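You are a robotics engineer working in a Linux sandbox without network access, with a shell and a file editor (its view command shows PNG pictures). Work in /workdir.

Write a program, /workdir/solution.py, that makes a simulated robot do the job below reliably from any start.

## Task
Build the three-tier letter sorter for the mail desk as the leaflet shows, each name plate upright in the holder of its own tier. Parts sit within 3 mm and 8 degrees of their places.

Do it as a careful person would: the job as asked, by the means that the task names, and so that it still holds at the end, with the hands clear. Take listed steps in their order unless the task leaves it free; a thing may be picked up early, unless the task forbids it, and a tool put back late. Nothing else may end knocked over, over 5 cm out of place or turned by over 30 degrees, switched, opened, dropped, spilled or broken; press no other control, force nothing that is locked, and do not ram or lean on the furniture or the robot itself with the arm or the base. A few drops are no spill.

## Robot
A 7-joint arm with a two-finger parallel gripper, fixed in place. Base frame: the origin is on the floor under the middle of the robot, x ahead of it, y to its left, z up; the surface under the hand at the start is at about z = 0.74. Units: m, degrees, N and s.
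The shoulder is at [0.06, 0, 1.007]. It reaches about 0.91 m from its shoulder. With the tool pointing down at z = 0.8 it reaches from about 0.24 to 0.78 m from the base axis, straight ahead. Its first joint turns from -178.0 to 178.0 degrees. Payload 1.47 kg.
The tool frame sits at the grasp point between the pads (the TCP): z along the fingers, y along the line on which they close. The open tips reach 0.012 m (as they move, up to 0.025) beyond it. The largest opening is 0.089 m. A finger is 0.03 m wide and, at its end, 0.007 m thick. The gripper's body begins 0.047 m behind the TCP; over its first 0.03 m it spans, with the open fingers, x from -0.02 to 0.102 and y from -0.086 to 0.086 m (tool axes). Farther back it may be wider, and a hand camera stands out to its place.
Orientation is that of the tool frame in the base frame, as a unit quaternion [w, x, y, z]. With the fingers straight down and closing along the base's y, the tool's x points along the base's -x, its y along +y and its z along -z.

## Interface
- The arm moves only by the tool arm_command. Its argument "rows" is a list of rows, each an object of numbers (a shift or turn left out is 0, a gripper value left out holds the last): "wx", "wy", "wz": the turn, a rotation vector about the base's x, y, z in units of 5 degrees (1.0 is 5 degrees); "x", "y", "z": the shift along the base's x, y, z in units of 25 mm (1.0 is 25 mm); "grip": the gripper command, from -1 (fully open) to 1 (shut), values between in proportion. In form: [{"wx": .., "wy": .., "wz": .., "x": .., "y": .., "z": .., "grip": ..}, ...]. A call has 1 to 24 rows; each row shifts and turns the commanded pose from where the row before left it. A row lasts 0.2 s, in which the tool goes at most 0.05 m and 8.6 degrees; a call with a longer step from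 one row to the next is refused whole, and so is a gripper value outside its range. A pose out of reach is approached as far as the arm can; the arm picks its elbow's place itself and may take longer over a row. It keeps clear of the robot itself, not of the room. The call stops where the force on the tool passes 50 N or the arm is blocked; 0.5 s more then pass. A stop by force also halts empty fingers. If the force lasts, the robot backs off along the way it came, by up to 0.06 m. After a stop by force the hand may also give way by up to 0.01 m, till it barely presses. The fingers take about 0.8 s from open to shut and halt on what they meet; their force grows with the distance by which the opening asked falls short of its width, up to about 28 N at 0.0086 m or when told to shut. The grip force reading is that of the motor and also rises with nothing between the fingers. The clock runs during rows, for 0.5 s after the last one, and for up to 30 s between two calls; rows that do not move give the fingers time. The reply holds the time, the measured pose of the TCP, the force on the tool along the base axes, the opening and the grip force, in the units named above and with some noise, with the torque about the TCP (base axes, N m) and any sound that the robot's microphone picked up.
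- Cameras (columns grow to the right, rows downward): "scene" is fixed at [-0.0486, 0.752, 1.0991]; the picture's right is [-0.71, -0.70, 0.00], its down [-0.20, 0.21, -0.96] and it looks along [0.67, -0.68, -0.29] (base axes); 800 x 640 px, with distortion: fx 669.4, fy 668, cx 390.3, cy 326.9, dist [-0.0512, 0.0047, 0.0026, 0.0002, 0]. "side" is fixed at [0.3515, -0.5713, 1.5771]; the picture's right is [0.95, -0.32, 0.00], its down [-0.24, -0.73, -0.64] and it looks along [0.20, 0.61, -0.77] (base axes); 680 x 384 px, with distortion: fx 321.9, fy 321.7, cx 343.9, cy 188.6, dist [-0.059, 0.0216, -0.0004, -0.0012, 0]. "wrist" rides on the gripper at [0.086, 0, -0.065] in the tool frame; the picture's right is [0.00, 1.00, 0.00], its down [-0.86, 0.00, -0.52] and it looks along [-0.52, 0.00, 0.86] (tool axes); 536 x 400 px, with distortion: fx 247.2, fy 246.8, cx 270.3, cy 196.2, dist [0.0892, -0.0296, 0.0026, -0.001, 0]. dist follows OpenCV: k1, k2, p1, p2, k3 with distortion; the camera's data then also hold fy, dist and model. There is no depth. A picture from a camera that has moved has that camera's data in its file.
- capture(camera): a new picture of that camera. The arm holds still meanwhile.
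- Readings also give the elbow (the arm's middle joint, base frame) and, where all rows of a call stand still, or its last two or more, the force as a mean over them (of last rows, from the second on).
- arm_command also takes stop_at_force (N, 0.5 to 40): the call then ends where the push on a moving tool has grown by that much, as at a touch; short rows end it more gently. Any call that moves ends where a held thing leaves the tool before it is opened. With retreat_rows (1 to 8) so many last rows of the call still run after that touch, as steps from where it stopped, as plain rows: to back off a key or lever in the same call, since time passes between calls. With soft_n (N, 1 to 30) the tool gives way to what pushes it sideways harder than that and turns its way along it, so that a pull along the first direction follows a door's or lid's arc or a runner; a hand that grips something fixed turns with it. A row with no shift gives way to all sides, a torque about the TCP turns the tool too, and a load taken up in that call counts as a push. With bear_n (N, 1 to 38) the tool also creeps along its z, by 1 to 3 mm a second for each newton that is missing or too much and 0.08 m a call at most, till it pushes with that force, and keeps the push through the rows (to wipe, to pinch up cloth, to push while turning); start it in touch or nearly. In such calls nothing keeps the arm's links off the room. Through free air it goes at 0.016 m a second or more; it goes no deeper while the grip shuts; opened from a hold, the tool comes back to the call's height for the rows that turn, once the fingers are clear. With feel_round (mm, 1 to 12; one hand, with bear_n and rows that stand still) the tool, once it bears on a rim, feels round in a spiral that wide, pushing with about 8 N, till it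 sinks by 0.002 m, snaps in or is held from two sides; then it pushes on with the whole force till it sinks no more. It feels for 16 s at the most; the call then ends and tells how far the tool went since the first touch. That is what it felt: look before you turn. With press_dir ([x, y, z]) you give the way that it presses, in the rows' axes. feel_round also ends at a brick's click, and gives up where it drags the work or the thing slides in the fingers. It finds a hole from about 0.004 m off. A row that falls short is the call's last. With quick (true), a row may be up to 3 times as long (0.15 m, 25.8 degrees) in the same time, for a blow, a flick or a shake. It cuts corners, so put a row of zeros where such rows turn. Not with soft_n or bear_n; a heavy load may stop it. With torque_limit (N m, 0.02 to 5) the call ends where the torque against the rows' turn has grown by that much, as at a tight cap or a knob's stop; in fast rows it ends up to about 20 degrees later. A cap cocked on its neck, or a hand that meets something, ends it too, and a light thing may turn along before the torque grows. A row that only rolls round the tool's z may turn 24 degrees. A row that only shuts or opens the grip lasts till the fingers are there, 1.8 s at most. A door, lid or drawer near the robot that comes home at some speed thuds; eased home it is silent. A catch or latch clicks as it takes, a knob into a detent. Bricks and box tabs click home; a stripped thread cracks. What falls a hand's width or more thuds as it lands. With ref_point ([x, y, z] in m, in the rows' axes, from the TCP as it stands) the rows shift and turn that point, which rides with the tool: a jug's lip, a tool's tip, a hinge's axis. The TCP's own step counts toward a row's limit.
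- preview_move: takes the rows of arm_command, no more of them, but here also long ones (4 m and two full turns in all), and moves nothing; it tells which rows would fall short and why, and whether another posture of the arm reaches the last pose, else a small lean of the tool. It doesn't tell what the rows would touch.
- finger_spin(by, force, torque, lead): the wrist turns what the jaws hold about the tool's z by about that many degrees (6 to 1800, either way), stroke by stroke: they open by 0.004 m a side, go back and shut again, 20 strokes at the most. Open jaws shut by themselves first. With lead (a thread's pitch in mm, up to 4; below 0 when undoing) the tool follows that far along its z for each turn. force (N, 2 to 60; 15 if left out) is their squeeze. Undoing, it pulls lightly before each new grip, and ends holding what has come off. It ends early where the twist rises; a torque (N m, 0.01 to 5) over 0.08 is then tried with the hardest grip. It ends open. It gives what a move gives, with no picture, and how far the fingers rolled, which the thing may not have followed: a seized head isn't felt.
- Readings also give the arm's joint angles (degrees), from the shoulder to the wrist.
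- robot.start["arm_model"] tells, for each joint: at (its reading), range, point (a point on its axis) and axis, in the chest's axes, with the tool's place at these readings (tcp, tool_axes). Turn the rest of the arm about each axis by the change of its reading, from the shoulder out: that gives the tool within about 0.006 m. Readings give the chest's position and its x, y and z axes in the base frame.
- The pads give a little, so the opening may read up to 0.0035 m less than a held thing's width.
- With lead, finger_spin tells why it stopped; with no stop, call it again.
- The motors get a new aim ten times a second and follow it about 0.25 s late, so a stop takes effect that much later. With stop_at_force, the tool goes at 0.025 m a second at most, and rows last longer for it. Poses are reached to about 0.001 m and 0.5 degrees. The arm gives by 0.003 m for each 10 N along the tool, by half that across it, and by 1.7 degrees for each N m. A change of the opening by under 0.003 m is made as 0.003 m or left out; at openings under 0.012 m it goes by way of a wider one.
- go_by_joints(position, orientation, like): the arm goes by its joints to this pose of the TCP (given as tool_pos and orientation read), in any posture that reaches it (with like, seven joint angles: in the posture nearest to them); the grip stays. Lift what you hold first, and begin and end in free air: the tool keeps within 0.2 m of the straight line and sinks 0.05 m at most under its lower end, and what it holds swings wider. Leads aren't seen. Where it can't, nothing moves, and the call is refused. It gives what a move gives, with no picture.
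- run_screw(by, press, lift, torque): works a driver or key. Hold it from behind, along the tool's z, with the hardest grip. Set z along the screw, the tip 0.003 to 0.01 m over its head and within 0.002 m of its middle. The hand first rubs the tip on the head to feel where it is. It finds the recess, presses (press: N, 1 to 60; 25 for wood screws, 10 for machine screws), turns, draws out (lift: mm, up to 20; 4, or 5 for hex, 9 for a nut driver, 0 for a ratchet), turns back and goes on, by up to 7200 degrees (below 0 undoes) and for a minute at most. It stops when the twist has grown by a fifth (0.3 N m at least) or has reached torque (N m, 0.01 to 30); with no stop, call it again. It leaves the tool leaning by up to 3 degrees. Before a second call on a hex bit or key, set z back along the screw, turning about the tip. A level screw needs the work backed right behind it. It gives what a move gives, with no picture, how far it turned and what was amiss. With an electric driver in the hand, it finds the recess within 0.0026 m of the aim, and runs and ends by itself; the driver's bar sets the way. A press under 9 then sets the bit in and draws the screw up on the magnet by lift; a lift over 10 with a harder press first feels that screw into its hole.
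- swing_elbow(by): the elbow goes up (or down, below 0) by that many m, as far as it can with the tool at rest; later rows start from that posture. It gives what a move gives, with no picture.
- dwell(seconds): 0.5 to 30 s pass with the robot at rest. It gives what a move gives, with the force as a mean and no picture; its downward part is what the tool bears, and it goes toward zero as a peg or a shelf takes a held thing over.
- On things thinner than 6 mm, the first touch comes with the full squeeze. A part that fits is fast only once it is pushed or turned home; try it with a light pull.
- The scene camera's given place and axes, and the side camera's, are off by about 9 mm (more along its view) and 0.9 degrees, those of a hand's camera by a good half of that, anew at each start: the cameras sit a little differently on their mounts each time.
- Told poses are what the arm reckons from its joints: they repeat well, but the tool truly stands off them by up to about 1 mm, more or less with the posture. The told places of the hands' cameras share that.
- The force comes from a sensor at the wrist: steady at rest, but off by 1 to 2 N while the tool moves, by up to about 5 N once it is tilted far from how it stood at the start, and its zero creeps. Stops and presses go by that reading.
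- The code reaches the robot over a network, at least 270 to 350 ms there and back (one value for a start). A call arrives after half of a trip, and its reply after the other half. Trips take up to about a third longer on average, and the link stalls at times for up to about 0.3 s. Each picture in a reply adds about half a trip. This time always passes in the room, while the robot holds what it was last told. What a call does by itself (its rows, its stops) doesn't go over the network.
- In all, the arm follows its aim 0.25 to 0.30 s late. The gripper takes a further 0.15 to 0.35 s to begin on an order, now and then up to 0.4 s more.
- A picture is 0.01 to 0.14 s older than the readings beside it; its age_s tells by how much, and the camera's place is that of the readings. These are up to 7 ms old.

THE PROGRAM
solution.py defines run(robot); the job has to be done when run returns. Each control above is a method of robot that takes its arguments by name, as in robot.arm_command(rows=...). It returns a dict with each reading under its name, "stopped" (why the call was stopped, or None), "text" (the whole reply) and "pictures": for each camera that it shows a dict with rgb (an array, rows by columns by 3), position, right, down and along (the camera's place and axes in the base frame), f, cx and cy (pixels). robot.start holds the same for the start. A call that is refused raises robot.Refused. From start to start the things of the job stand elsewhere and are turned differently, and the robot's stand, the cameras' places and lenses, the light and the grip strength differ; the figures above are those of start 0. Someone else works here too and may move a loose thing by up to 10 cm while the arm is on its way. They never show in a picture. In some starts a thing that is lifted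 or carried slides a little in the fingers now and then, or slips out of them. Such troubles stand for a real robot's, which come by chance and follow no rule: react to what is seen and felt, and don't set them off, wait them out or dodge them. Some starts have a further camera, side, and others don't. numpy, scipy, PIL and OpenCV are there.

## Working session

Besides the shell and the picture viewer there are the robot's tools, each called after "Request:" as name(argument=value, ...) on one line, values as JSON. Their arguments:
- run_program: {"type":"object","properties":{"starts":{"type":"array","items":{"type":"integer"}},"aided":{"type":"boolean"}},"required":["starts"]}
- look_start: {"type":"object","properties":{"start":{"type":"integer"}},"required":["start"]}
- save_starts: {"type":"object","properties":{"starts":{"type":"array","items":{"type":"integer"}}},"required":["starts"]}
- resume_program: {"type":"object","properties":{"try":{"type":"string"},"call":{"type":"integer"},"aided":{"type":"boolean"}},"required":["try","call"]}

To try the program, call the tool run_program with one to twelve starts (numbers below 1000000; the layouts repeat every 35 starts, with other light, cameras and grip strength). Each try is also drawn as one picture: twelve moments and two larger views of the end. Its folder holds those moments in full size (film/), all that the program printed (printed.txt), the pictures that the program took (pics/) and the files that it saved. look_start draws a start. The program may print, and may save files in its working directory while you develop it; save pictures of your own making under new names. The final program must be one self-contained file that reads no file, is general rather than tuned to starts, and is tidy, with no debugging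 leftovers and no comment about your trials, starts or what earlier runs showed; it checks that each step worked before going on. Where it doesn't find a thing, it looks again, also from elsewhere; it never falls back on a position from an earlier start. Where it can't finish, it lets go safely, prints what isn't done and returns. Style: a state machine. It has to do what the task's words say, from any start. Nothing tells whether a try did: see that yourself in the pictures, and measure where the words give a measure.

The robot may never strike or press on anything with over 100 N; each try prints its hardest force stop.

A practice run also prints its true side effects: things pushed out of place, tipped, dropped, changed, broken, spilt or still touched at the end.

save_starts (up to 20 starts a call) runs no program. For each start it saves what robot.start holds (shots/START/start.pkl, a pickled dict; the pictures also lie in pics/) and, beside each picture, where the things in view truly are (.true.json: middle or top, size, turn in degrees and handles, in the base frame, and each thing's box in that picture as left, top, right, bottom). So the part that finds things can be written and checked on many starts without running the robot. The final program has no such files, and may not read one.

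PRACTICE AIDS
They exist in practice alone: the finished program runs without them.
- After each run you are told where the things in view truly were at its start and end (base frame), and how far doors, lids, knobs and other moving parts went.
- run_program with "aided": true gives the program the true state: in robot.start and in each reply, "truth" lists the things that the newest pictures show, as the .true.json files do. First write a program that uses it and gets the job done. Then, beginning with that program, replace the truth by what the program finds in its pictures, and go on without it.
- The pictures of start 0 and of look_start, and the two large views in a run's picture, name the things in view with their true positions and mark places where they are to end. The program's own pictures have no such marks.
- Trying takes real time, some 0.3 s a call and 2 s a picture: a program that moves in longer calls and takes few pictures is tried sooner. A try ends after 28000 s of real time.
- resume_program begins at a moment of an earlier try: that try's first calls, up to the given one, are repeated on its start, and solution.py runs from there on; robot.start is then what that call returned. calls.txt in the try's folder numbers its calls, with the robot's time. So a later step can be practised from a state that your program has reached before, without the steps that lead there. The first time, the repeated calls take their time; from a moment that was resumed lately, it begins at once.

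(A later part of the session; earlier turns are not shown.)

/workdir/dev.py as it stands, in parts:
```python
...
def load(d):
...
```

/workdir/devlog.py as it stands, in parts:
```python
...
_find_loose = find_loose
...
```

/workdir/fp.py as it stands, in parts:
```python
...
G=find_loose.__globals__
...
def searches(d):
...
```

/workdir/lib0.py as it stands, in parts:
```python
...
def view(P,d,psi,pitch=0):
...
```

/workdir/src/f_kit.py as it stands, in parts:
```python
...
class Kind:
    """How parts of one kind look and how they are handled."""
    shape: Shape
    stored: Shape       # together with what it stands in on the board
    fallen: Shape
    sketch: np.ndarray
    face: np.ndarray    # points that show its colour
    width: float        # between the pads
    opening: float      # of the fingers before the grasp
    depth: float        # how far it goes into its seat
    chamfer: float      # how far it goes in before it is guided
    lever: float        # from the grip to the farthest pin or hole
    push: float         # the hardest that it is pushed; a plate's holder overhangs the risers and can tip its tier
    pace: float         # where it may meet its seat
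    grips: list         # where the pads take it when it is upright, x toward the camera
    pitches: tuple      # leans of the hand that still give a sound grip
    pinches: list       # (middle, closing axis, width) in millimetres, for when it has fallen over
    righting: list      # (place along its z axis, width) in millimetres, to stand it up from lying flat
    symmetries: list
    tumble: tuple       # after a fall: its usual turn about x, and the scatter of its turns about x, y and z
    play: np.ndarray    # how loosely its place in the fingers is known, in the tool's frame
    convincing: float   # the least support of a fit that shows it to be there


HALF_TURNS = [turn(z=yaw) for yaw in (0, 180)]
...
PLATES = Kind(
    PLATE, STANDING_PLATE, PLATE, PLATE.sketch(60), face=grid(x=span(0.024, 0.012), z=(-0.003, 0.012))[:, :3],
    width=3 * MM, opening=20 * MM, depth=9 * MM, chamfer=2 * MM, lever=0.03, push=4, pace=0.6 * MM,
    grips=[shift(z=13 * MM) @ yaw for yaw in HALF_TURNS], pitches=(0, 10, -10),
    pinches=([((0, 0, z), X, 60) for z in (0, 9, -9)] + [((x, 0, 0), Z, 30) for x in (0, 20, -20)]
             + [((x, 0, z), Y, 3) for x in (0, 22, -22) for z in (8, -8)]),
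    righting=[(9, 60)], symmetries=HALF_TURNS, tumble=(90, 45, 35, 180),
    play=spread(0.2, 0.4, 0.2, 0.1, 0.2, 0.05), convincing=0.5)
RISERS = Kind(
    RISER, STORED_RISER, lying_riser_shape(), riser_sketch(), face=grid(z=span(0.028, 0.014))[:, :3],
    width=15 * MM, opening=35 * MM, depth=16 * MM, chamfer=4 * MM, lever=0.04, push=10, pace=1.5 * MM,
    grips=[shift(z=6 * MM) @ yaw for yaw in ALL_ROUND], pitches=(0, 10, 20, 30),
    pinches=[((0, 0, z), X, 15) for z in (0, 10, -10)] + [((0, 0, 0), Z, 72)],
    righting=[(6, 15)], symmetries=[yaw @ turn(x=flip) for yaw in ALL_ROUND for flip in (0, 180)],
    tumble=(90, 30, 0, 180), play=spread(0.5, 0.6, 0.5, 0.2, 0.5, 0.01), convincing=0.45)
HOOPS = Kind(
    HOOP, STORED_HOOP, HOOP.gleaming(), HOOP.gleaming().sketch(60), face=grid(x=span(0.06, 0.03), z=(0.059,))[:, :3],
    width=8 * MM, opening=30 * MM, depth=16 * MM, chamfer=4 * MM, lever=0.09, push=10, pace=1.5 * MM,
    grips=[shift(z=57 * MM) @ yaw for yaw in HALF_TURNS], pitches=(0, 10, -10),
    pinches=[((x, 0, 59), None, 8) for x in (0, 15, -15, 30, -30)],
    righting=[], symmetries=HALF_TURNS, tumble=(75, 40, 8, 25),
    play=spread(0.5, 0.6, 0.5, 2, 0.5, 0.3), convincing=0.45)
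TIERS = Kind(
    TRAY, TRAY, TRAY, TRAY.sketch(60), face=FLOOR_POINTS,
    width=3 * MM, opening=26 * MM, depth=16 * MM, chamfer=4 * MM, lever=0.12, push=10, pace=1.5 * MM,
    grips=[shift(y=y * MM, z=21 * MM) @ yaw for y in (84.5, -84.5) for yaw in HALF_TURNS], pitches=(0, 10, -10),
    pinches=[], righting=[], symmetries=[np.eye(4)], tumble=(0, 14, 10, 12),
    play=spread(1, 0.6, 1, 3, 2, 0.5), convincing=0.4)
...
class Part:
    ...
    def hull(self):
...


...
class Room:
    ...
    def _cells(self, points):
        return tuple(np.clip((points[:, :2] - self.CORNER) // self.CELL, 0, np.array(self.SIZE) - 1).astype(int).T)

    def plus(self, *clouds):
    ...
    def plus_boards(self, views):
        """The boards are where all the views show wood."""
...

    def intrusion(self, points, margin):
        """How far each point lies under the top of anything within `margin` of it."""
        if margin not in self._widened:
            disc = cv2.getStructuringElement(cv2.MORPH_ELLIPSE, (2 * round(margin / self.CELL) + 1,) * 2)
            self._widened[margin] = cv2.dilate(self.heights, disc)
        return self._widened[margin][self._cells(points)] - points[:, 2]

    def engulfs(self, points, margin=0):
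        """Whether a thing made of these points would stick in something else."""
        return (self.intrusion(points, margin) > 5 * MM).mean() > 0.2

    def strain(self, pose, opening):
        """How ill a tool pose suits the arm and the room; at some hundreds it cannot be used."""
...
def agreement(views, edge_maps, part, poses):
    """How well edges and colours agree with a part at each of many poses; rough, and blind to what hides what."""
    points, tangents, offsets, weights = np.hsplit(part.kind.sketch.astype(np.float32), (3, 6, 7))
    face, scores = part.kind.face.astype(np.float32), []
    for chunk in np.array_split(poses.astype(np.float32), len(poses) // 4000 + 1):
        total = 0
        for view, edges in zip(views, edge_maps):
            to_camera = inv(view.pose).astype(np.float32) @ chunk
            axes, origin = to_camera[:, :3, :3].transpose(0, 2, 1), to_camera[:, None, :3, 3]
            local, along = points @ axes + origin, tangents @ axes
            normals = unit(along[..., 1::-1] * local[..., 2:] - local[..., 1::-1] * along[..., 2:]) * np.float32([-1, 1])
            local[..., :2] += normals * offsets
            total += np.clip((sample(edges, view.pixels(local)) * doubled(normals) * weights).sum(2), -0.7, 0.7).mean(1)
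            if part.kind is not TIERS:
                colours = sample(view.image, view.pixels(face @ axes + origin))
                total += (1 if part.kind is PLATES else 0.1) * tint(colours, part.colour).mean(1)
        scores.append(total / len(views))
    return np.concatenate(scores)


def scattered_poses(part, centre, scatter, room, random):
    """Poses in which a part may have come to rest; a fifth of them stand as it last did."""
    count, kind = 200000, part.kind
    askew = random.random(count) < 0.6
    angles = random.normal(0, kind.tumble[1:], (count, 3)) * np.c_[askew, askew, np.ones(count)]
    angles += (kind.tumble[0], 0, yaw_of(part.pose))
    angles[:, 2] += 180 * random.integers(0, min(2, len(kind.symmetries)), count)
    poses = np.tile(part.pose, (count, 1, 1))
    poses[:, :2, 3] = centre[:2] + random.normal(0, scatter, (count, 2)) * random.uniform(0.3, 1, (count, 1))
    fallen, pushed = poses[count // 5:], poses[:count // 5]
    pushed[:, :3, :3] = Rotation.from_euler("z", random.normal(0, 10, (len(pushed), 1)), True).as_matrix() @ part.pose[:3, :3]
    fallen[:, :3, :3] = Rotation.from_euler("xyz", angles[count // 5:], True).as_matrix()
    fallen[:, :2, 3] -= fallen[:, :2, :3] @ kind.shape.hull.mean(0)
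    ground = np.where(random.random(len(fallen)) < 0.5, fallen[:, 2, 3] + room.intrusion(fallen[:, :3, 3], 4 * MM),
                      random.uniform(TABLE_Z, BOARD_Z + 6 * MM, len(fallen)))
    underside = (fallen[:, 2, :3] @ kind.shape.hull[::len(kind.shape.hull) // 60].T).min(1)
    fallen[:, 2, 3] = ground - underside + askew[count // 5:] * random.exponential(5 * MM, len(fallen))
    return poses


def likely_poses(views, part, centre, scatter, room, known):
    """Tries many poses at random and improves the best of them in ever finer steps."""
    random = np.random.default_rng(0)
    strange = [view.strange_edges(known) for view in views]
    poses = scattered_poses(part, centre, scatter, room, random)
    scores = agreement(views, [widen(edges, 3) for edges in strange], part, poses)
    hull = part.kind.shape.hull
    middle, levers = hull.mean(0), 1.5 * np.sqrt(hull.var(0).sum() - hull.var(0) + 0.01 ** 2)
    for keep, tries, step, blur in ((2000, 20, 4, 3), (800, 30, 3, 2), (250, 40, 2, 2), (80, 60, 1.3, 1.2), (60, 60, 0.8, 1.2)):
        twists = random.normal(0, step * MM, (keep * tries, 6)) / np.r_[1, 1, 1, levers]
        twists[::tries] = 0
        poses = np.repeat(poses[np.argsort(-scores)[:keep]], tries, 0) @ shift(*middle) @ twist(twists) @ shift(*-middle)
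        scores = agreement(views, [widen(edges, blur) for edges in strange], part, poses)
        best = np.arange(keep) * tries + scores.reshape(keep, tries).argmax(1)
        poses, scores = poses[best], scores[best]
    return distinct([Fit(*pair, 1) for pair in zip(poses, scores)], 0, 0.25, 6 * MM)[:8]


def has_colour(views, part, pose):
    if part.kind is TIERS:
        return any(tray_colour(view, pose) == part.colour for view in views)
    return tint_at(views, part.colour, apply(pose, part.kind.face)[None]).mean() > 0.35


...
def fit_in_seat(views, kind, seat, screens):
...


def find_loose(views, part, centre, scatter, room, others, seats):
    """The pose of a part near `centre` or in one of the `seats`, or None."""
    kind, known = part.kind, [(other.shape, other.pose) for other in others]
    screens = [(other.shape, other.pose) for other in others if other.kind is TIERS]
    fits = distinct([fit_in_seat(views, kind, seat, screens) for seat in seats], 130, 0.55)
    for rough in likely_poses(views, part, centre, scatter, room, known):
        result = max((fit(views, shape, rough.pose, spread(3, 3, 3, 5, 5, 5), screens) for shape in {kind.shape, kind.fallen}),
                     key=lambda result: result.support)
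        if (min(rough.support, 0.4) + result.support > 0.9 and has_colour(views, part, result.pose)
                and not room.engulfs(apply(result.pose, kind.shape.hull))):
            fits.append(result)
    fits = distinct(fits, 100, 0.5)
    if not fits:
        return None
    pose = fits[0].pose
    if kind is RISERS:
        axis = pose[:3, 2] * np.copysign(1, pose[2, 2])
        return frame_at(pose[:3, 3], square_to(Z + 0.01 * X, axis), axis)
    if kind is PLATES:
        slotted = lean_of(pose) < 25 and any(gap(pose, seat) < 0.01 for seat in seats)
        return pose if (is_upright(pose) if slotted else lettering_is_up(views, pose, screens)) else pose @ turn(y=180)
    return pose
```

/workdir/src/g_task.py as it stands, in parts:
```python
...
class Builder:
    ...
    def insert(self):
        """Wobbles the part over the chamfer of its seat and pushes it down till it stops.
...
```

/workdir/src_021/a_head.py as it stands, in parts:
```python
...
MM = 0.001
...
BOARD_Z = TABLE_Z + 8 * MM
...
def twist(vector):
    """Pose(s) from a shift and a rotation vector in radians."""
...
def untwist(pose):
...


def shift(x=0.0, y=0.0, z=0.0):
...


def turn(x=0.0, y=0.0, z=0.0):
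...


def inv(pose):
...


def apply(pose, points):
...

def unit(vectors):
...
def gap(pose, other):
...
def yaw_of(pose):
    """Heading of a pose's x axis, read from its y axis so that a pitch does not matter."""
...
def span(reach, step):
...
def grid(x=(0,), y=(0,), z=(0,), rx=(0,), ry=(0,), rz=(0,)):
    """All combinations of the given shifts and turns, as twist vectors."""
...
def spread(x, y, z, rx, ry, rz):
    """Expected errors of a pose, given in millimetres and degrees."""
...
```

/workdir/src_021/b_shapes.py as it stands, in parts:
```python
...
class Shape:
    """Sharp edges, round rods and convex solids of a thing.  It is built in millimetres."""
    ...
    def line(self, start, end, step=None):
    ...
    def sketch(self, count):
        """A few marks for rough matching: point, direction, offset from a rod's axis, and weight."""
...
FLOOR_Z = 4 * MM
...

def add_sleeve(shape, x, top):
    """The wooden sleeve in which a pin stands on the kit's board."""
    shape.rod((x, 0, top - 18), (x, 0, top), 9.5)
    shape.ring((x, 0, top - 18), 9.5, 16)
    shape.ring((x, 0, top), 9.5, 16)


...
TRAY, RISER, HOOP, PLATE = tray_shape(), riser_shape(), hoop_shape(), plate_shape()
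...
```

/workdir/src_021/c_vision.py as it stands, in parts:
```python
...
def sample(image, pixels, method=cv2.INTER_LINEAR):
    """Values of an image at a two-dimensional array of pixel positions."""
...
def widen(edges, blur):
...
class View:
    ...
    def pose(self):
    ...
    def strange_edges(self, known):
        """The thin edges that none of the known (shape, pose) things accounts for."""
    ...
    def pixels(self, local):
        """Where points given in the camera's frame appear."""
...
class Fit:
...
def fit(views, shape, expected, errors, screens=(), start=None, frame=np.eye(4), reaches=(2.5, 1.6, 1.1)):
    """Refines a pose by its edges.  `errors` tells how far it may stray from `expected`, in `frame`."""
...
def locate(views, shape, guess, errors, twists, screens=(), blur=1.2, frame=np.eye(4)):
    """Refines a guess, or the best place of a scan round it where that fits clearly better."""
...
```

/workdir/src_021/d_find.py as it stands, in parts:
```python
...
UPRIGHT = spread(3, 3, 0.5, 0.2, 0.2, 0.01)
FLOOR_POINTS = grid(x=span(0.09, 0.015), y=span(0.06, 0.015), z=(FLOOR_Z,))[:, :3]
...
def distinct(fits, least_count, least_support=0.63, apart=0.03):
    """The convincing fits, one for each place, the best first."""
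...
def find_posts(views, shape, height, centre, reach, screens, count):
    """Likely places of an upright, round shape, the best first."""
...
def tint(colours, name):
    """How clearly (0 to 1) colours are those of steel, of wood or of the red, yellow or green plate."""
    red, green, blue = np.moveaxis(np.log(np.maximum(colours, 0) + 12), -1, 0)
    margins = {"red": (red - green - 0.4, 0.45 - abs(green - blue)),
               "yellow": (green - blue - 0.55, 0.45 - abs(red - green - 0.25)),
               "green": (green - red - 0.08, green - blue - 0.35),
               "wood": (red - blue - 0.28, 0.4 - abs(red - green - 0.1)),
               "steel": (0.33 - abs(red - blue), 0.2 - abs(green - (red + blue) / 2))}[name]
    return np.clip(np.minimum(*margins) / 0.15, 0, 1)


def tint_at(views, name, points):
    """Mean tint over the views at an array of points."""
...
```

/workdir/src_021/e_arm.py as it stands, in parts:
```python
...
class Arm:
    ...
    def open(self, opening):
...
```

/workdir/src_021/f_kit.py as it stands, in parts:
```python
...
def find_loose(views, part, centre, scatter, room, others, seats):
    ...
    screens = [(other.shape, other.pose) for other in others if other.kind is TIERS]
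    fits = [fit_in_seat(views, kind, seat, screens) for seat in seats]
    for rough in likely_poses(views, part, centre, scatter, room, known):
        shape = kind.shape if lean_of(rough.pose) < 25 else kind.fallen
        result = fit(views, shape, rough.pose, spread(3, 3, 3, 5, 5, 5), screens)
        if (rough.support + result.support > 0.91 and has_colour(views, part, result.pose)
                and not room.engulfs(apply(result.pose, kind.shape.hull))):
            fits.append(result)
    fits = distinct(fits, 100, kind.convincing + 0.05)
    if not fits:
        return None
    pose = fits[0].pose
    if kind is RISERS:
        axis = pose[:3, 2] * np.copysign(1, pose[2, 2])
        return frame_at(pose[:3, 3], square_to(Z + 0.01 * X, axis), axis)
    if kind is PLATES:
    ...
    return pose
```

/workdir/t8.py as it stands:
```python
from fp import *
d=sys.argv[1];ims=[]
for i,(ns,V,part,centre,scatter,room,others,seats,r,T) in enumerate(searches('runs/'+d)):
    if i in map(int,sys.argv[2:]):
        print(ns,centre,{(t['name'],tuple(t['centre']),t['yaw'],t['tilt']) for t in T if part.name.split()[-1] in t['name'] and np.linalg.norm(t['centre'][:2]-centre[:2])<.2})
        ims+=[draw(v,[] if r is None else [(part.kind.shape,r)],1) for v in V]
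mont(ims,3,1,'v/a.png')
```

View /workdir/v/b.png

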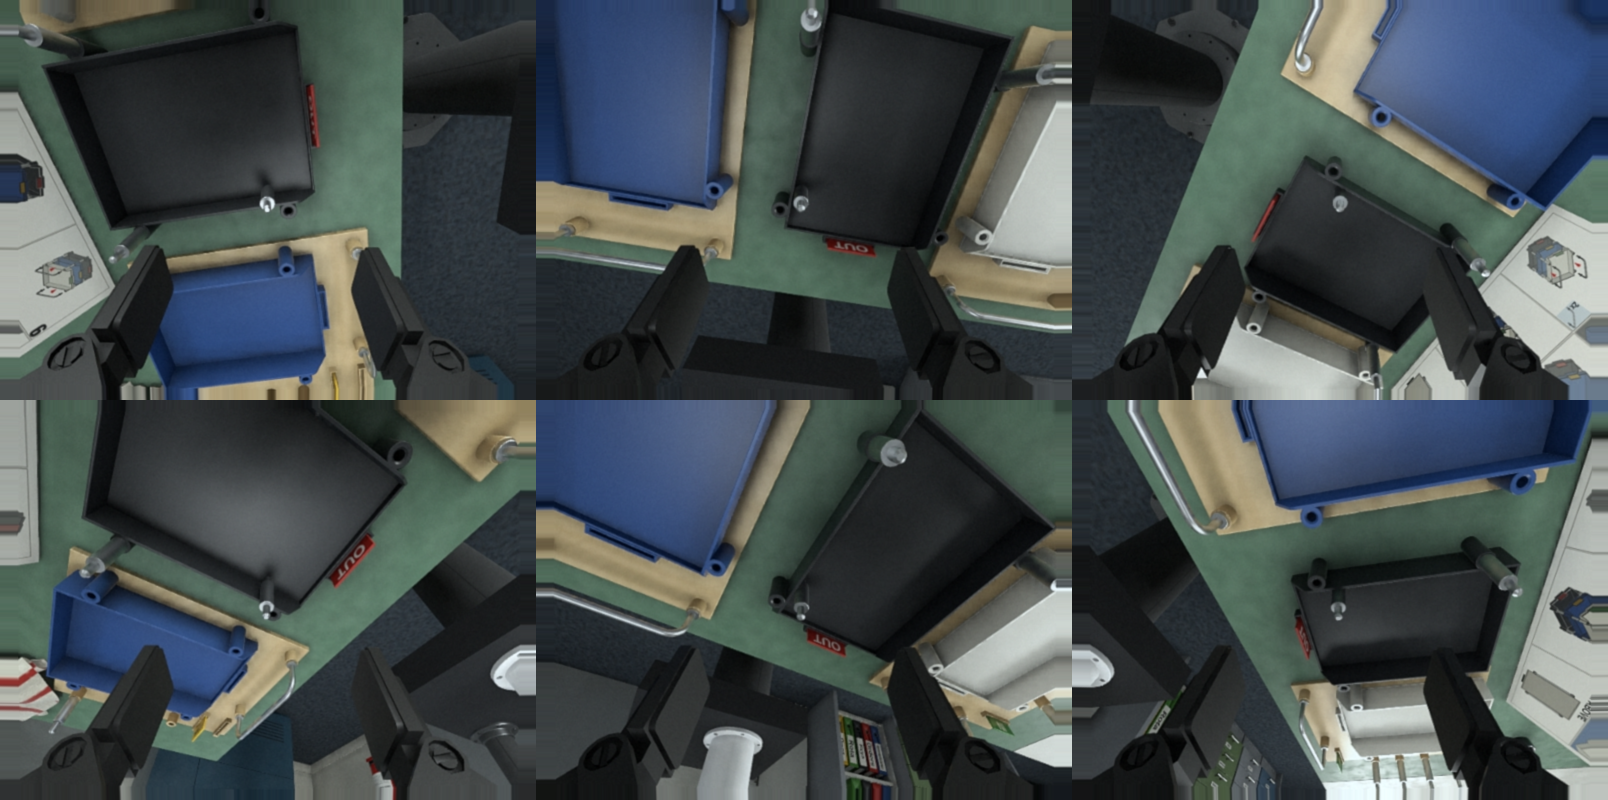

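View /workdir/v/a.png

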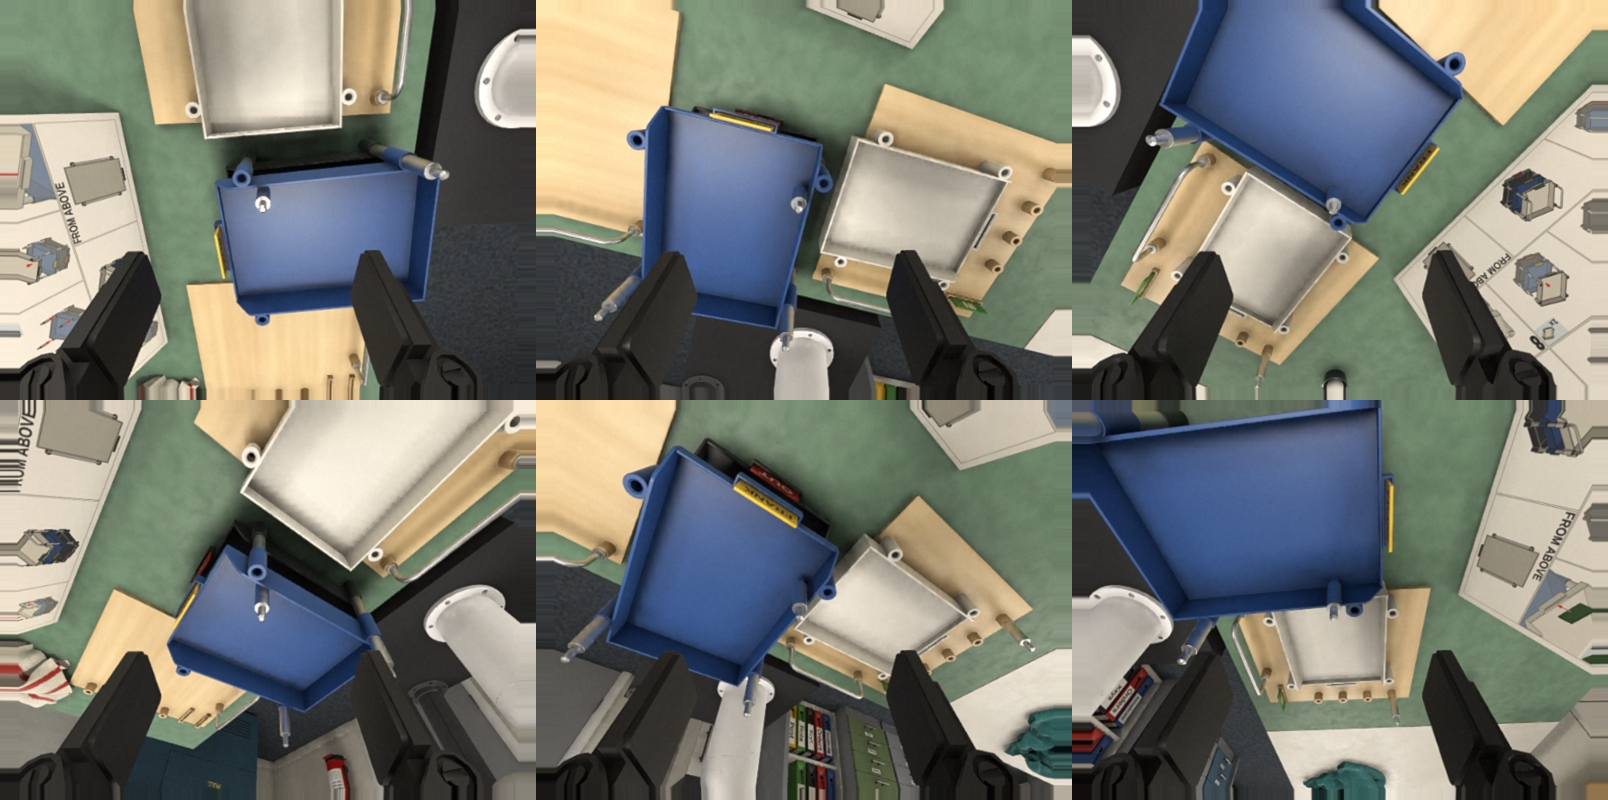

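```bash
cd /workdir && python - <<'E'
import pickle
L=pickle.load(open('runs/022_start99/log.pkl','rb'))
for n in (383,385,386,387,388,389,181,182):
    r=L[n][2];print(n,L[n][0],r['joint angles'],r['orientation'],[l for l in r['text'].split('\n') if 'row' in l or 'short' in l][:2])
print([ (j['range']) for j in L[0][2]['arm_model']['joints']] if 'joints' in L[0][2]['arm_model'] else L[0][2]['arm_model'])
E
python tr.py 022_start99 288 294 yellow 150;  python tr.py 022_start99 318 323 yellow 150; python tr.py 022_start99 350 357 "yellow,black" 150
```

```text
383 arm_command [-15.3, 49.4, 30.9, 71.3, 162.4, -94.6, -165.3] [0.004, 0.967, 0.007, -0.256] []
385 arm_command [-33.4, 66.4, 28.5, 35.5, 154.8, -93.9, -175.6] [-0.021, 0.977, -0.186, -0.103] ['out of reach, approached as far as the arm can: row 9 (row 9: joint 6, 7 at its end (1 is at the shoulder); short by 0.034 m and 3.0 degrees)']
386 arm_command [-34.6, 68.3, 34.1, 32.9, 149.0, -94.9, -176.4] [-0.016, 0.98, -0.176, -0.095] ['out of reach, approached as far as the arm can: row 2 (row 2: joint 6, 7 at its end (1 is at the shoulder); short by 0.025 m and 3.0 degrees)']
387 arm_command [-37.8, 68.2, 42.2, 36.0, 141.7, -94.1, -176.5] [-0.013, 0.984, -0.155, -0.087] ['out of reach, approached as far as the arm can: row 2 (row 2: joint 6, 7 at its end (1 is at the shoulder); short by 0.011 m and 3.0 degrees)']
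388 arm_command [-41.7, 53.7, 41.4, 45.8, 148.2, -94.8, -175.6] [-0.008, 0.987, -0.155, -0.052] ['out of reach, approached as far as the arm can: row 4 (row 4: joint 6, 7 at its end (1 is at the shoulder); short by 0.033 m and 1.0 degrees)']
389 go_by_joints [-49.8, 1.6, 11.5, 88.3, -0.1, 89.8, 111.7] [0.003, -0.258, 0.966, 0.0] []
181 arm_command [13.1, -4.4, -3.3, 147.8, -11.9, 16.0, 21.1] [-0.005, 0.983, -0.004, 0.183] []
182 arm_command [23.2, -1.5, -13.5, 148.0, 21.2, 16.4, -39.3] [-0.041, 0.954, 0.252, 0.161] []
{'at': [-100.66, -42.94, 59.41, 112.5, 35.87, 92.25, 132.01], 'range': [[-175.0, 175.0], [-116.0, 118.0], [-175.0, 175.0], [-3.0, 181.0], [-175.0, 175.0], [-95.0, 178.0], [-175.0, 175.0]], 'point': [[0.06, 0.0, 0.0], [0.06, 0.0, 0.0], [0.0969, 0.1961, 0.2145], [0.1377, 0.1686, 0.2327], [0.3991, -0.0531, 0.3091], [0.3991, -0.0531, 0.3091], [0.45, -0.1096, 0.2122]], 'axis': [[0.0, 0.0, 1.0], [0.9827, -0.185, 0.0], [0.126, 0.6694, 0.7321], [0.6167, 0.5252, -0.5864], [0.6697, -0.7416, 0.04], [0.7422, 0.6702, -0.0011], [-0.0003, -0.0013, -1.0]], 'slides': [False, False, False, False, False, False, False], 'tcp': [0.45, -0.1098, 0.0624], 'tool_axes': [[-1.0, -0.0012, 0.0003], [-0.0012, 1.0, -0.0013], [-0.0003, -0.0013, -1.0]]}
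 #288 capture
      T yellow name plate (0.468, 0.053, 0.825) -90.0 90
 #289  20 t 877.3 [468. 18.4 998.6] F [-1.4, 0.7, 0.5] w 88.7 j3 -12.1 
 #290 capture
 find_loose n=150 s=0.52 d [ -0. -0.4 -10.1 -1.2 1. -0.3] at [445.3 4.7 829.5] 89.4
 found ('[468.9 52.6 825.6]', '[-1. 0. -0.]', -103)
INSPECT
 #291  10 t 889.2 [467.7 47.4 903. ] F [-0.6, -0.4, 0.6] w 42.2 j3 6.4 
GRASP
 grip yellow plate ready False w 0.03 cost 146 169 lean 25 part [468.9 52.6 825.6] [-1. 0. -0.]
 #292  24 t 894.9 [468.4 47.2 857.1] F [-0.6, -0.3, 2.8] w 42.2 j3 6.2 
 #293  18 t 896.6 [468.5 47.4 857. ] F [-0.9, 0.0, 1.2] w 42.2 j3 6.2 row 4: the force on the tool changed by as much as was aske
 #294  1 t 897.6 [468.6 47.3 857.1] F [-1.0, -0.1, 0.5] w 42.2 j3 6.2 
 #318  18 t 984.1 [468. 58.2 851.5] F [-2.0, 1.3, 0.3] w 42.5 j3 -38.6 row 10: the force on the tool changed by as much as was ask
      T yellow name plate (0.468, 0.053, 0.825) -90.0 90
 #319  3 t 985.5 [467.1 58.5 851.6] F [-2.1, 1.7, 0.5] w 42.5 j3 -38.6 
 #320  1 t 987.3 [466.8 58.3 852.8] F [-3.6, 1.4, 2.6] w 32.6 j3 -38.6 
      T yellow name plate (0.469, 0.053, 0.826) -90.0 90
 #321  4 t 989.0 [467.2 58.1 876.5] F [-1.9, 1.5, -1.9] w 32.6 j3 -38.2 
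      T yellow name plate (0.469, 0.052, 0.849) -90.0 90
SET_DOWN
 #322  13 t 992.5 [589.9 -19.4 884.7] F [-1.3, 1.0, -0.1] w 0.0 j3 -36.3 
      T yellow name plate (0.512, 0.052, 0.825) -76.0 90
LOST
 #323  1 t 994.2 [589.8 -19.4 884.9] F [-1.3, 1.1, -0.3] w 42.5 j3 -36.3 
 #350 capture
      T black letter tier (0.557, 0.005, 0.76) -89.0 0
      T yellow name plate (0.585, -0.021, 0.825) 30.0 90
 #351  20 t 1080.2 [580.9 -8.9 989.4] F [-1.4, 0.9, 0.0] w 88.7 j3 4.3 
 #352 capture
 found ('[585. -21.3 825.7]', '[-0.5 0.9 -0. ]', 146)
INSPECT
 #353  24 t 1095.1 [578.6 -6.5 901.9] F [-0.8, -0.2, -1.0] w 72.1 j3 59.1 
 #354  4 t 1096.7 [578.7 -6. 897.7] F [-0.8, -0.1, -0.9] w 72.1 j3 56.9 
GRASP
 grip yellow plate ready True w 0.06 cost 0 1 lean 52 part [585. -21.3 825.7] [-0.5 0.9 -0. ]
 #355  24 t 1102.4 [576.6 -6.9 851.8] F [-0.6, -0.5, -0.1] w 72.1 j3 54.0 
 #356  18 t 1104.6 [576.8 -6.3 850.4] F [-1.2, -1.0, 0.3] w 72.1 j3 54.1 row 7: the force on the tool changed by as much as was aske
      T yellow name plate (0.585, -0.021, 0.826) 30.0 90
 #357  4 t 1106.2 [577.3 -7.8 852.6] F [-0.4, -1.0, 0.4] w 72.1 j3 53.4 
```

```bash
cd /workdir && cat > t9.py <<'E'
from fp import *
for d,idx,P in (('022_start99',(0,1,2),(.505,.079,.78)),('022_start48',(4,5,6),(.415,.109,.86))):
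  for i,(ns,V,part,centre,scatter,room,others,seats,r,T) in enumerate(searches('runs/'+d)):
    if i in idx:
        screens=[(o.shape,o.pose) for o in others if o.kind is TIERS]
        f=fit(V,RISER,shift(*P),UPRIGHT,screens);print(d,i,'true',round(f.support,2),f.count,(f.pose[:3,3]*1e3).round(1),tint_at(V,'steel',apply(f.pose,RISERS.face)[None]).mean())
        for g in find_posts(V,RISER,P[2],centre,.06,screens,3):
            f=fit(V,RISER,g,UPRIGHT,screens);print('    ',round(f.support,2),f.count,(f.pose[:3,3]*1e3).round(1))
for i,(ns,V,part,centre,scatter,room,others,seats,r,T) in enumerate(searches('runs/022_start70')):
    if i<4:
        screens=[(o.shape,o.pose) for o in others if o.kind is TIERS];t=[t for t in T if 'hoop' in t['name'] and t['tilt']>50][-1]
        P=shift(*t['centre'])@turn(z=t['yaw']+90)@turn(x=-95)@shift(z=-.0315)
        for sh in (HOOP,HOOPS.fallen):
            f=fit(V,sh,P,spread(3,1,3,.3,3,.3),screens);print(i,round(f.support,2),f.count,(untwist(inv(P)@f.pose)*U).round(1),'found',round(fit(V,sh,r,spread(3,3,3,5,5,5),screens).support,2))
        print('  rough',[round(agreement(V,[widen(v.strange_edges([(o.shape,o.pose) for o in others]),1.2) for v in V],part,p[None])[0],2) for p in (f.pose,r)])
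E
python t9.py
```

```text
022_start99 0 true 0.77 248 [505.1  79.1 780. ] 0.99504983
     0.77 248 [505.2  79.1 780. ]
     0.32 214 [482.8 102.4 779.9]
     0.39 266 [496.5 150.3 779.9]
022_start99 1 true 0.76 237 [504.9  79.2 780.1] 0.91641235
     0.76 236 [504.9  79.2 780.1]
     0.31 257 [490.2 112.8 780.3]
     0.33 266 [502.8 153.  779.5]
022_start99 2 true 0.69 256 [505.2  78.8 780.3] 1.0
     0.51 58 [653.   98.1 780. ]
     0.43 259 [661.  153.1 780.1]
     0.33 265 [561.6 148.1 780. ]
022_start48 4 true 0.78 249 [415.1 109.1 860.4] 0.6879738
     0.78 249 [415.1 109.1 860.3]
     0.46 227 [432.2  79.1 859.5]
     0.37 272 [337.7  51.4 860. ]
022_start48 5 true 0.76 262 [415.1 109.1 860.5] 0.5289074
     0.76 262 [415.1 109.1 860.5]
     0.38 271 [475.4 124.7 859.7]
     0.31 274 [470.8  85.9 859.9]
022_start48 6 true 0.71 149 [415.1 109.1 860.7] 0.45165086
     0.36 192 [480.7  82.4 860.5]
     0.3 226 [458.1  71.5 859.6]
     0.33 126 [473.  167.2 859.8]
0 0.73 355 [-0.3 -0.7  0.1  0.1  0.2  0. ] found 0.68
0 0.72 394 [-0.1  0.1  0.2  0.   0.2  0.1] found 0.72
  rough [np.float32(0.26), np.float32(0.3)]
1 0.72 408 [-0.2 -0.9  0.6  0.1  0.1  0.1] found 0.59
1 0.71 432 [-0.5  0.4  0.5 -0.2  0.1 -0. ] found 0.67
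  rough [np.float32(0.35), np.float32(0.37)]
2 0.71 397 [ 0.3 -0.8 -0.1  0.1  0.1  0.2] found 0.63
2 0.7 426 [-0.3  0.7 -0.   0.   0.1 -0. ] found 0.7
  rough [np.float32(0.29), np.float32(0.33)]
3 0.72 397 [-0.7 -0.7 -0.   0.   0.2  0.2] found 0.61
3 0.68 450 [ 0.  -0.4 -0.1 -0.4  0.3  0.1] found 0.65
  rough [np.float32(0.29), np.float32(0.37)]
```

```bash
cd /workdir && cp -r src src_022 && python - <<'E'
import re
p='src/f_kit.py';s=open(p).read()
s=s.replace("""    symmetries: list
    tumble:""","""    symmetries: list
    rests: np.ndarray   # which of its directions point up when it rests on level ground
    tumble:""")
s=s.replace("righting=[(9, 60)], symmetries=HALF_TURNS, tumble","righting=[(9, 60)], symmetries=HALF_TURNS, rests=np.array([Y, -Y]), tumble")
s=s.replace("""    tumble=(90, 30, 0, 180), play""","""    rests=np.array([Z, -Z] + [turn(z=yaw)[0, :3] for yaw in range(0, 360, 2)]),
    tumble=(90, 30, 0, 180), play""")
s=s.replace("righting=[], symmetries=HALF_TURNS, tumble","righting=[], symmetries=HALF_TURNS, rests=np.array([turn(x=tilt)[2, :3] for tilt in (95, -95)]), tumble")
s=s.replace("symmetries=[np.eye(4)], tumble","symmetries=[np.eye(4)], rests=np.array([Z]), tumble")
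s=s.replace('''        """How far each point lies under the top of anything within `margin` of it."""
        if margin not in self._widened:
            disc = cv2.getStructuringElement(cv2.MORPH_ELLIPSE, (2 * round(margin / self.CELL) + 1,) * 2)
            self._widened[margin] = cv2.dilate(self.heights, disc)
        return self._widened[margin][self._cells(points)] - points[:, 2]

    def engulfs(self, points, margin=0):
        """Whether a thing made of these points would stick in something else."""
        return (self.intrusion(points, margin) > 5 * MM).mean() > 0.2
''','''        """How far each point lies under the top of anything within `margin` of it."""
        return self._widen(margin)[self._cells(points)] - points[..., 2]

    def ground(self, points):
        """Heights under the points of what is broad enough to lie on."""
        return self._widen(-10 * MM)[self._cells(points)]

    def engulfs(self, points, margin=0):
        """Whether a thing made of these points would stick in something else."""
        return (self.intrusion(points, margin) > 5 * MM).mean() > 0.2
''')
s=s.replace('''        return tuple(np.clip((points[:, :2] - self.CORNER) // self.CELL, 0, np.array(self.SIZE) - 1).astype(int).T)
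''','''        cells = np.clip((points[..., :2] - self.CORNER) // self.CELL, 0, np.array(self.SIZE) - 1).astype(int)
        return cells[..., 0], cells[..., 1]

    def _widen(self, margin):
        """The map with all things grown by a margin; one below zero takes thin things away instead."""
        if margin not in self._widened:
            disc = cv2.getStructuringElement(cv2.MORPH_ELLIPSE, (2 * round(abs(margin) / self.CELL) + 1,) * 2)
            self._widened[margin] = (cv2.dilate(self.heights, disc) if margin > 0
                                     else cv2.erode(self._widen(4 * MM), disc))
        return self._widened[margin]
''')
open(p,'w').write(s)
E
grep -n "grain" src/*.py | head; python - <<'E'
import sys;sys.path.insert(0,'/workdir')
from fp import *
for ns,V,part,centre,scatter,room,others,seats,r,T in searches('runs/022_start70'):
    g=room._widen(-10*MM);h=room.heights
    c=room._cells(np.array([[.58,.11,0]]));i,j=c[0][0],c[1][0]
    print((h[i-2:i+3,j-8:j+40:2]*1e3).round());print((g[i,j-8:j+40:2]*1e3).round());break
E
```

```text
src/b_shapes.py:7:    def __init__(self, step, grain=3):
src/b_shapes.py:8:        self.step, self.grain = step, grain
src/b_shapes.py:42:        points = grid(*(np.linspace(a, b, int((b - a) // self.grain) + 2) for a, b in zip(low, high)))[:, :3]
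src/b_shapes.py:61:        stations = np.linspace(start, end, int(np.linalg.norm(np.subtract(end, start)) // self.grain) + 2)
src/b_shapes.py:230:    shape = Shape(step=8, grain=12)
[[745. 740. 745. 745. 740. 745. 745. 740. 904. 904. 740. 904. 904. 740. 940. 940. 740. 740. 740. 740. 740. 740. 740. 740.]
 [904. 740. 904. 904. 740. 904. 904. 740. 904. 904. 740. 904. 904. 740. 940. 940. 740. 740. 740. 740. 740. 740. 740. 740.]
 [904. 740. 904. 904. 740. 904. 904. 740. 902. 823. 740. 745. 745. 740. 781. 740. 740. 740. 740. 740. 740. 740. 740. 740.]
 [824. 740. 745. 745. 740. 745. 745. 740. 904. 904. 740. 904. 904. 740. 940. 940. 740. 740. 740. 740. 740. 740. 740. 740.]
 [904. 740. 904. 904. 740. 904. 904. 740. 904. 904. 740. 904. 904. 825. 940. 740. 740. 740. 740. 740. 740. 740. 740. 740.]]
[904. 904. 904. 904. 904. 904. 904. 904. 904. 904. 904. 904. 904. 904. 740. 740. 740. 740. 740. 740. 740. 740. 740. 740.]
```

```bash
cd /workdir && python - <<'E'
p='src/f_kit.py';s=open(p).read()
a=s.index("def scattered_poses(");b=s.index("def has_colour(")
s=s[:a]+'''def scattered_poses(part, centre, scatter, room, random):
    """Poses in which a part may have come to rest; a fifth of them stand as it last did."""
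    count, kind = 200000, part.kind
    askew = np.where(random.random(count) < 0.6, random.uniform(0.3, 1.5, count), 0)
    angles = random.normal(0, kind.tumble[1:], (count, 3)) * np.c_[askew, askew, np.ones(count)]
    angles += (kind.tumble[0], 0, yaw_of(part.pose))
    angles[:, 2] += 180 * random.integers(0, min(2, len(kind.symmetries)), count)
    poses = np.tile(part.pose, (count, 1, 1))
    poses[:, :2, 3] = centre[:2] + random.normal(0, scatter, (count, 2)) * random.uniform(0.3, 1, (count, 1))
    fallen, pushed = poses[count // 5:], poses[:count // 5]
    pushed[:, :3, :3] = twist(random.normal(0, 0.17, (len(pushed), 1)) * np.r_[0, 0, 0, Z])[:, :3, :3] @ part.pose[:3, :3]
    fallen[:, :3, :3] = Rotation.from_euler("xyz", angles[count // 5:], True).as_matrix()
    fallen[:, :2, 3] -= fallen[:, :2, :3] @ kind.shape.hull.mean(0)
    floors = room.ground(few_points(kind, fallen)) - few_points(kind, fallen)[..., 2]
    fallen[:, 2, 3] += floors.max(1) + random.exponential(3 * MM, len(fallen))
    return poses


def few_points(kind, poses):
    """Points spread over a part, for each of many poses."""
    points = kind.shape.hull[np.linspace(0, len(kind.shape.hull) - 1, 40).astype(int)].astype(np.float32)
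    return points @ poses[..., :3, :3].swapaxes(-1, -2) + poses[..., None, :3, 3]


def misplacement(kind, poses, room):
    """How deep a part would stick in the ground, or how high it would hover."""
    points = few_points(kind, poses)
    return np.maximum((room.ground(points) - points[..., 2]).max(-1), -room.intrusion(points, 8 * MM).max(-1) - 8 * MM)


def likely_poses(views, part, centre, scatter, room, known):
    """Tries many poses at random and improves the best of them in ever finer steps."""
    random, kind = np.random.default_rng(0), part.kind
    strange = [view.strange_edges(known) for view in views]
    poses = scattered_poses(part, centre, scatter, room, random)
    coarse = 2 if kind is TIERS else 1
    scores = agreement(views, [widen(edges, 3 * coarse) for edges in strange], part, poses)
    middle, levers = kind.shape.hull.mean(0), 1.5 * np.sqrt(kind.shape.hull.var(0).sum() - kind.shape.hull.var(0) + 1e-4)
    for keep, tries, step, blur in ((2000, 20, 4 * coarse, 3 * coarse), (1500, 20, 3 * coarse, 2 * coarse), (800, 30, 3, 2),
                                    (250, 40, 2, 2), (80, 60, 1.3, 1.2), (60, 60, 0.8, 1.2)):
        twists = random.normal(0, step * MM, (keep * tries, 6)) / np.r_[1, 1, 1, levers]
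        twists[::tries] = 0
        poses = np.repeat(poses[np.argsort(-scores)[:keep]], tries, 0) @ shift(*middle) @ twist(twists) @ shift(*-middle)
        scores = agreement(views, [widen(edges, blur) for edges in strange], part, poses)
        scores -= 20 * np.maximum(misplacement(kind, poses, room) - 2 * MM, 0)
        best = np.arange(keep) * tries + scores.reshape(keep, tries).argmax(1)
        poses, scores = poses[best], scores[best]
    return distinct([Fit(*pair, 1) for pair in zip(poses, scores)], 0, 0.22, 6 * MM)[:8]


def at_rest(kind, pose, floor):
    """The nearest pose in which a part lies or stands by itself on a level floor."""
    up = pose[:3, :3] @ kind.rests[(kind.rests @ pose[2, :3]).argmax()]
    middle = shift(*apply(pose, kind.shape.hull.mean(0)))
    pose = middle @ twist(np.r_[0, 0, 0, np.arccos(min(up[2], 1)) * unit(np.cross(up, Z))]) @ inv(middle) @ pose
    return shift(z=floor - apply(pose, kind.shape.hull)[:, 2].min()) @ pose


def fit_loose(views, kind, rough, room, screens):
    """Refines a rough pose.  Resting flat is likelier than leaning, and is preferred where it fits about as well."""
    floor, options = np.median(room.ground(few_points(kind, rough))), []
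    for shape in dict.fromkeys((kind.shape, kind.fallen)):
        result = fit(views, shape, rough, spread(3, 3, 3, 5, 5, 5), screens)
        options.append((result.support - 0.06, result))
        for guess in (at_rest(kind, result.pose, height) for height in {floor, max(floor, BOARD_Z)}):
            result = locate(views, shape, guess, spread(3, 3, 0.3, 0.1, 0.1, 4), grid(span(0.008, 0.001), span(0.008, 0.001)),
                            screens, frame=inv(guess) @ shift(*guess[:3, 3]))
            options.append((result.support, result))
    return max(options, key=lambda option: option[0] - 20 * max(0, misplacement(kind, option[1].pose, room) - 2 * MM))[1]


'''+s[b:]
a=s.index("    fits = distinct([fit_in_seat(");b=s.index("    if not fits:")
s=s[:a]+'''    fits = [fit_in_seat(views, kind, seat, screens) for seat in seats]
    if kind is RISERS:
        floors = np.unique(room.ground(centre + grid(span(0.04, 0.04), span(0.04, 0.04))[:, :3]).round(3))
        for floor in {BOARD_Z, *floors}:
            fits += [result for place in find_posts(views, RISER, floor + 36 * MM, centre, 0.06, screens, 2)
                     if (result := fit(views, RISER, place, UPRIGHT, screens)).support > 0.6]
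    fits = distinct(fits, 130, 0.55, 0)
    for rough in likely_poses(views, part, centre, scatter, room, known):
        result = fit_loose(views, kind, rough.pose, room, screens)
        if min(rough.support, 0.4) + result.support > 0.9:
            fits.append(result)
    fits = [result for result in distinct(fits, 100, 0.5, 0) if has_colour(views, part, result.pose)
            and (any(gap(result.pose, seat) < 0.017 for seat in seats) or not room.engulfs(apply(result.pose, kind.shape.hull), 2 * MM))]
'''+s[b:]
open(p,'w').write(s)
E
cat > t10.py <<'E'
"""present finder on stored searches"""
from fp import *
import time
for d in sys.argv[1:]:
  d,*sel=d.split(':');dd=glob.glob('runs/'+d+'*')[0]
  for i,(ns,V,part,centre,scatter,room,others,seats,r,T) in enumerate(searches(dd)):
    if sel and not eval(sel[0]): continue
    t0=time.time();room=room.plus_boards(V);p=rp._find_loose(V,part,centre,scatter,room,others,seats) if 0 else G['_find_loose'](V,part,centre,scatter,room,others,seats)
    key=part.name.split();C=[t for t in T if all(k in t['name'] for k in key)]
    C=[t for t in C if not any(o.kind is part.kind and np.linalg.norm(o.pose[:2,3]-t['centre'][:2])<.005 for o in others)]
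    mid=(part.kind.shape.hull.max(0)+part.kind.shape.hull.min(0))/2
    if part.kind is RISERS: C=[t for t in C if not(t['tilt']<2 and min(abs(t['centre'][2]-z) for z in (.8,.88))<.0025 and not any(np.linalg.norm(s[:3,3]-t['centre'])<.01 for s in seats))]
    def err(p):
        if p is None: return '-'
        if not C: return 'FALSE?'
        t=min(C,key=lambda t:np.linalg.norm(apply(p,mid)-t['centre']));return f"{np.linalg.norm(apply(p,mid)-t['centre'])*1e3:.0f}mm {np.degrees(np.arccos(p[2,2])):.0f}/{t['tilt']}"
    near=min([np.linalg.norm((t['centre']-centre)[:2]) for t in C]+[9])
    if p is not None or r is not None or near<.1: print(d,i,part.name,f'dist {near*1e3:.0f} old',err(r),'new',err(p),f'{time.time()-t0:.0f}s',flush=True)
E
(python t10.py 022_start112:'i<6' 022_start70:'i<5' 022_start99 > v/1.txt 2>&1 &
python t10.py 022_start48:'i<20' > v/2.txt 2>&1; wait); cat v/1.txt v/2.txt; ls runs/*/searches.pkl
```

```text
022_start112 0 red plate dist 135 old 68mm 1/164 new 2mm 158/164 8s
022_start112 1 red plate dist 64 old 1mm 164/164 new 1mm 163/164 8s
022_start112 2 red plate dist 11 old 1mm 90/90 new 1mm 90/90 8s
022_start112 3 blue tier dist 34 old 0mm 26/26 new 0mm 26/26 9s
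022_start112 4 white tier dist 18 old - new - 8s
022_start112 5 white tier dist 18 old - new - 10s
022_start70 0 hoop dist 19 old 7mm 59/95 new 1mm 95/95 8s
022_start70 1 hoop dist 9 old 3mm 63/95 new 2mm 95/95 9s
022_start70 2 hoop dist 27 old 11mm 55/95 new 2mm 95/95 9s
022_start70 3 hoop dist 25 old 5mm 60/95 new 2mm 95/95 9s
022_start70 4 hoop dist 27 old 7mm 57/95 new 1mm 95/95 10s
022_start99 0 riser dist 1 old - new 0mm 0/0 8s
022_start99 1 riser dist 1 old - new 0mm 0/0 7s
022_start99 14 riser dist 1 old 6mm 89/90 new 1mm 0/0 8s
022_start99 15 riser dist 5 old 2mm 89/90 new 1mm 90/90 6s
022_start99 16 riser dist 1 old 3mm 89/90 new 2mm 90/90 6s
022_start99 17 yellow plate dist 49 old 1mm 91/90 new 1mm 90/90 8s
022_start99 18 yellow plate dist 1 old 1mm 91/90 new 1mm 90/90 8s
022_start99 19 yellow plate dist 1 old 1mm 92/90 new 1mm 90/90 8s
022_start99 20 yellow plate dist 104 old 1mm 89/90 new 1mm 90/90 8s
022_start99 21 yellow plate dist 1 old 1mm 90/90 new 1mm 90/90 8s
022_start99 22 yellow plate dist 46 old 1mm 90/90 new 1mm 90/90 8s
022_start99 23 riser dist 37 old 1mm 86/90 new 1mm 90/90 6s
022_start99 24 riser dist 0 old 1mm 88/90 new 0mm 90/90 6s
022_start99 25 riser dist 0 old 1mm 89/90 new 0mm 90/90 6s
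022_start99 26 riser dist 1 old 1mm 88/90 new 1mm 90/90 6s
022_start48 0 blue tier dist 75 old - new - 9s
022_start48 1 blue tier dist 75 old - new 1mm 28/29 10s
022_start48 2 blue tier dist 56 old - new - 9s
022_start48 3 blue tier dist 78 old 0mm 28/29 new 4mm 26/29 10s
022_start48 4 riser dist 1 old - new 0mm 0/0 8s
022_start48 5 riser dist 1 old - new 1mm 0/0 7s
runs/020_start110/searches.pkl
runs/020_start48/searches.pkl
runs/021_start99/searches.pkl
runs/022_start112/searches.pkl
runs/022_start48/searches.pkl
runs/022_start70/searches.pkl
runs/022_start99/searches.pkl
```

```bash
cd /workdir && python - <<'E'
p='src/f_kit.py';s=open(p).read()
s=s.replace("TRAY, TRAY, TRAY, TRAY.sketch(60), face=FLOOR_POINTS,","TRAY, TRAY, TRAY, tray_sketch(), face=grid(x=span(0.1, 0.05), y=span(0.07, 0.035), z=(FLOOR_Z,))[:, :3],")
s=s.replace("""            if part.kind is not TIERS:
                colours = sample(view.image, view.pixels(face @ axes + origin))
                total += (1 if part.kind is PLATES else 0.1) * tint(colours, part.colour).mean(1)
""","""            colours = sample(view.image, view.pixels(face @ axes + origin))
            total += {PLATES: 1, TIERS: 0.4}.get(part.kind, 0.1) * tint(colours, part.colour).mean(1)
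""")
open(p,'w').write(s)
p='src/b_shapes.py';s=open(p).read()
s=s.replace('''def add_sleeve(''','''def tray_sketch():
    """The rim and the floor's border."""
    shape = Shape(step=16)
    for side in (1, -1):
        shape.line((-100, 84.5 * side, 40), (120, 84.5 * side, 40))
        shape.line((-120, 84.5 * side, 14), (-100, 84.5 * side, 40))
        shape.line((-118, 84.5 * side, 2), (118, 84.5 * side, 2), 40)
    for x, z, step in ((118.5, 40, 16), (-118.5, 14, 16), (118.5, 2, 40)):
        shape.line((x, -85, z), (x, 85, z), step)
    return shape.sketch(len(shape.points))


def add_sleeve(''')
open(p,'w').write(s)
p='src/d_find.py';s=open(p).read()
s=s.replace('''"""How clearly (0 to 1) colours are those of steel, of wood or of the red, yellow or green plate."""''','''"""How clearly (0 to 1) colours are those of steel, of wood, or of the plate or tier of that name."""''')
s=s.replace('''               "wood":''','''               "blue": (blue - red - 0.2, blue - green - 0.08),
               "white": (0.33 - abs(red - blue), 0.2 - abs(green - (red + blue) / 2), green - np.log(110)),
               "black": (0.33 - abs(red - blue), 0.2 - abs(green - (red + blue) / 2), np.log(120) - green),
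               "wood":''')
s=s.replace("np.clip(np.minimum(*margins) / 0.15, 0, 1)","np.clip(np.min(margins, axis=0) / 0.15, 0, 1)")
open(p,'w').write(s)
E
(python t10.py 022_start112:'2<i<9' > v/1.txt 2>&1 &
python t10.py 022_start48:'i<4' 020_start48:'part.kind is TIERS' > v/2.txt 2>&1; wait); cat v/1.txt v/2.txt; rm -f v/a.png; python t8.py 022_start112 4 5
```

```text
022_start112 3 blue tier dist 34 old 0mm 26/26 new 0mm 26/26 12s
022_start112 4 white tier dist 18 old - new 4mm 68/69 14s
022_start112 5 white tier dist 18 old - new 1mm 69/69 13s
022_start112 7 white tier dist 138 old - new 7mm 69/69 13s
022_start48 0 blue tier dist 75 old - new 1mm 28/29 14s
022_start48 1 blue tier dist 75 old - new 1mm 28/29 13s
022_start48 2 blue tier dist 56 old - new 1mm 28/29 12s
022_start48 3 blue tier dist 78 old 0mm 28/29 new 0mm 28/29 13s
[285, 287, 289] [ 0.52 -0.05  0.86] {('tier riser', (0.577, -0.017, 0.8), -119.0, 0), ('tier riser', (0.407, -0.019, 0.881), -56.0, 6), ('tier riser', (0.577, -0.013, 0.881), -55.0, 6), ('blue letter tier', (0.484, 0.075, 0.84), -88.0, 0), ('white letter tier', (0.508, -0.062, 0.852), -88.0, 69), ('tier riser', (0.407, -0.022, 0.8), -119.0, 0), ('black letter tier', (0.483, 0.074, 0.76), -88.0, 0)}
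[292, 294, 296] [ 0.52 -0.05  0.86] {('tier riser', (0.577, -0.017, 0.8), -119.0, 0), ('tier riser', (0.407, -0.019, 0.881), -56.0, 6), ('tier riser', (0.577, -0.013, 0.881), -55.0, 6), ('blue letter tier', (0.484, 0.075, 0.84), -88.0, 0), ('white letter tier', (0.508, -0.062, 0.852), -88.0, 69), ('tier riser', (0.407, -0.022, 0.8), -119.0, 0), ('black letter tier', (0.483, 0.074, 0.76), -88.0, 0)}
```

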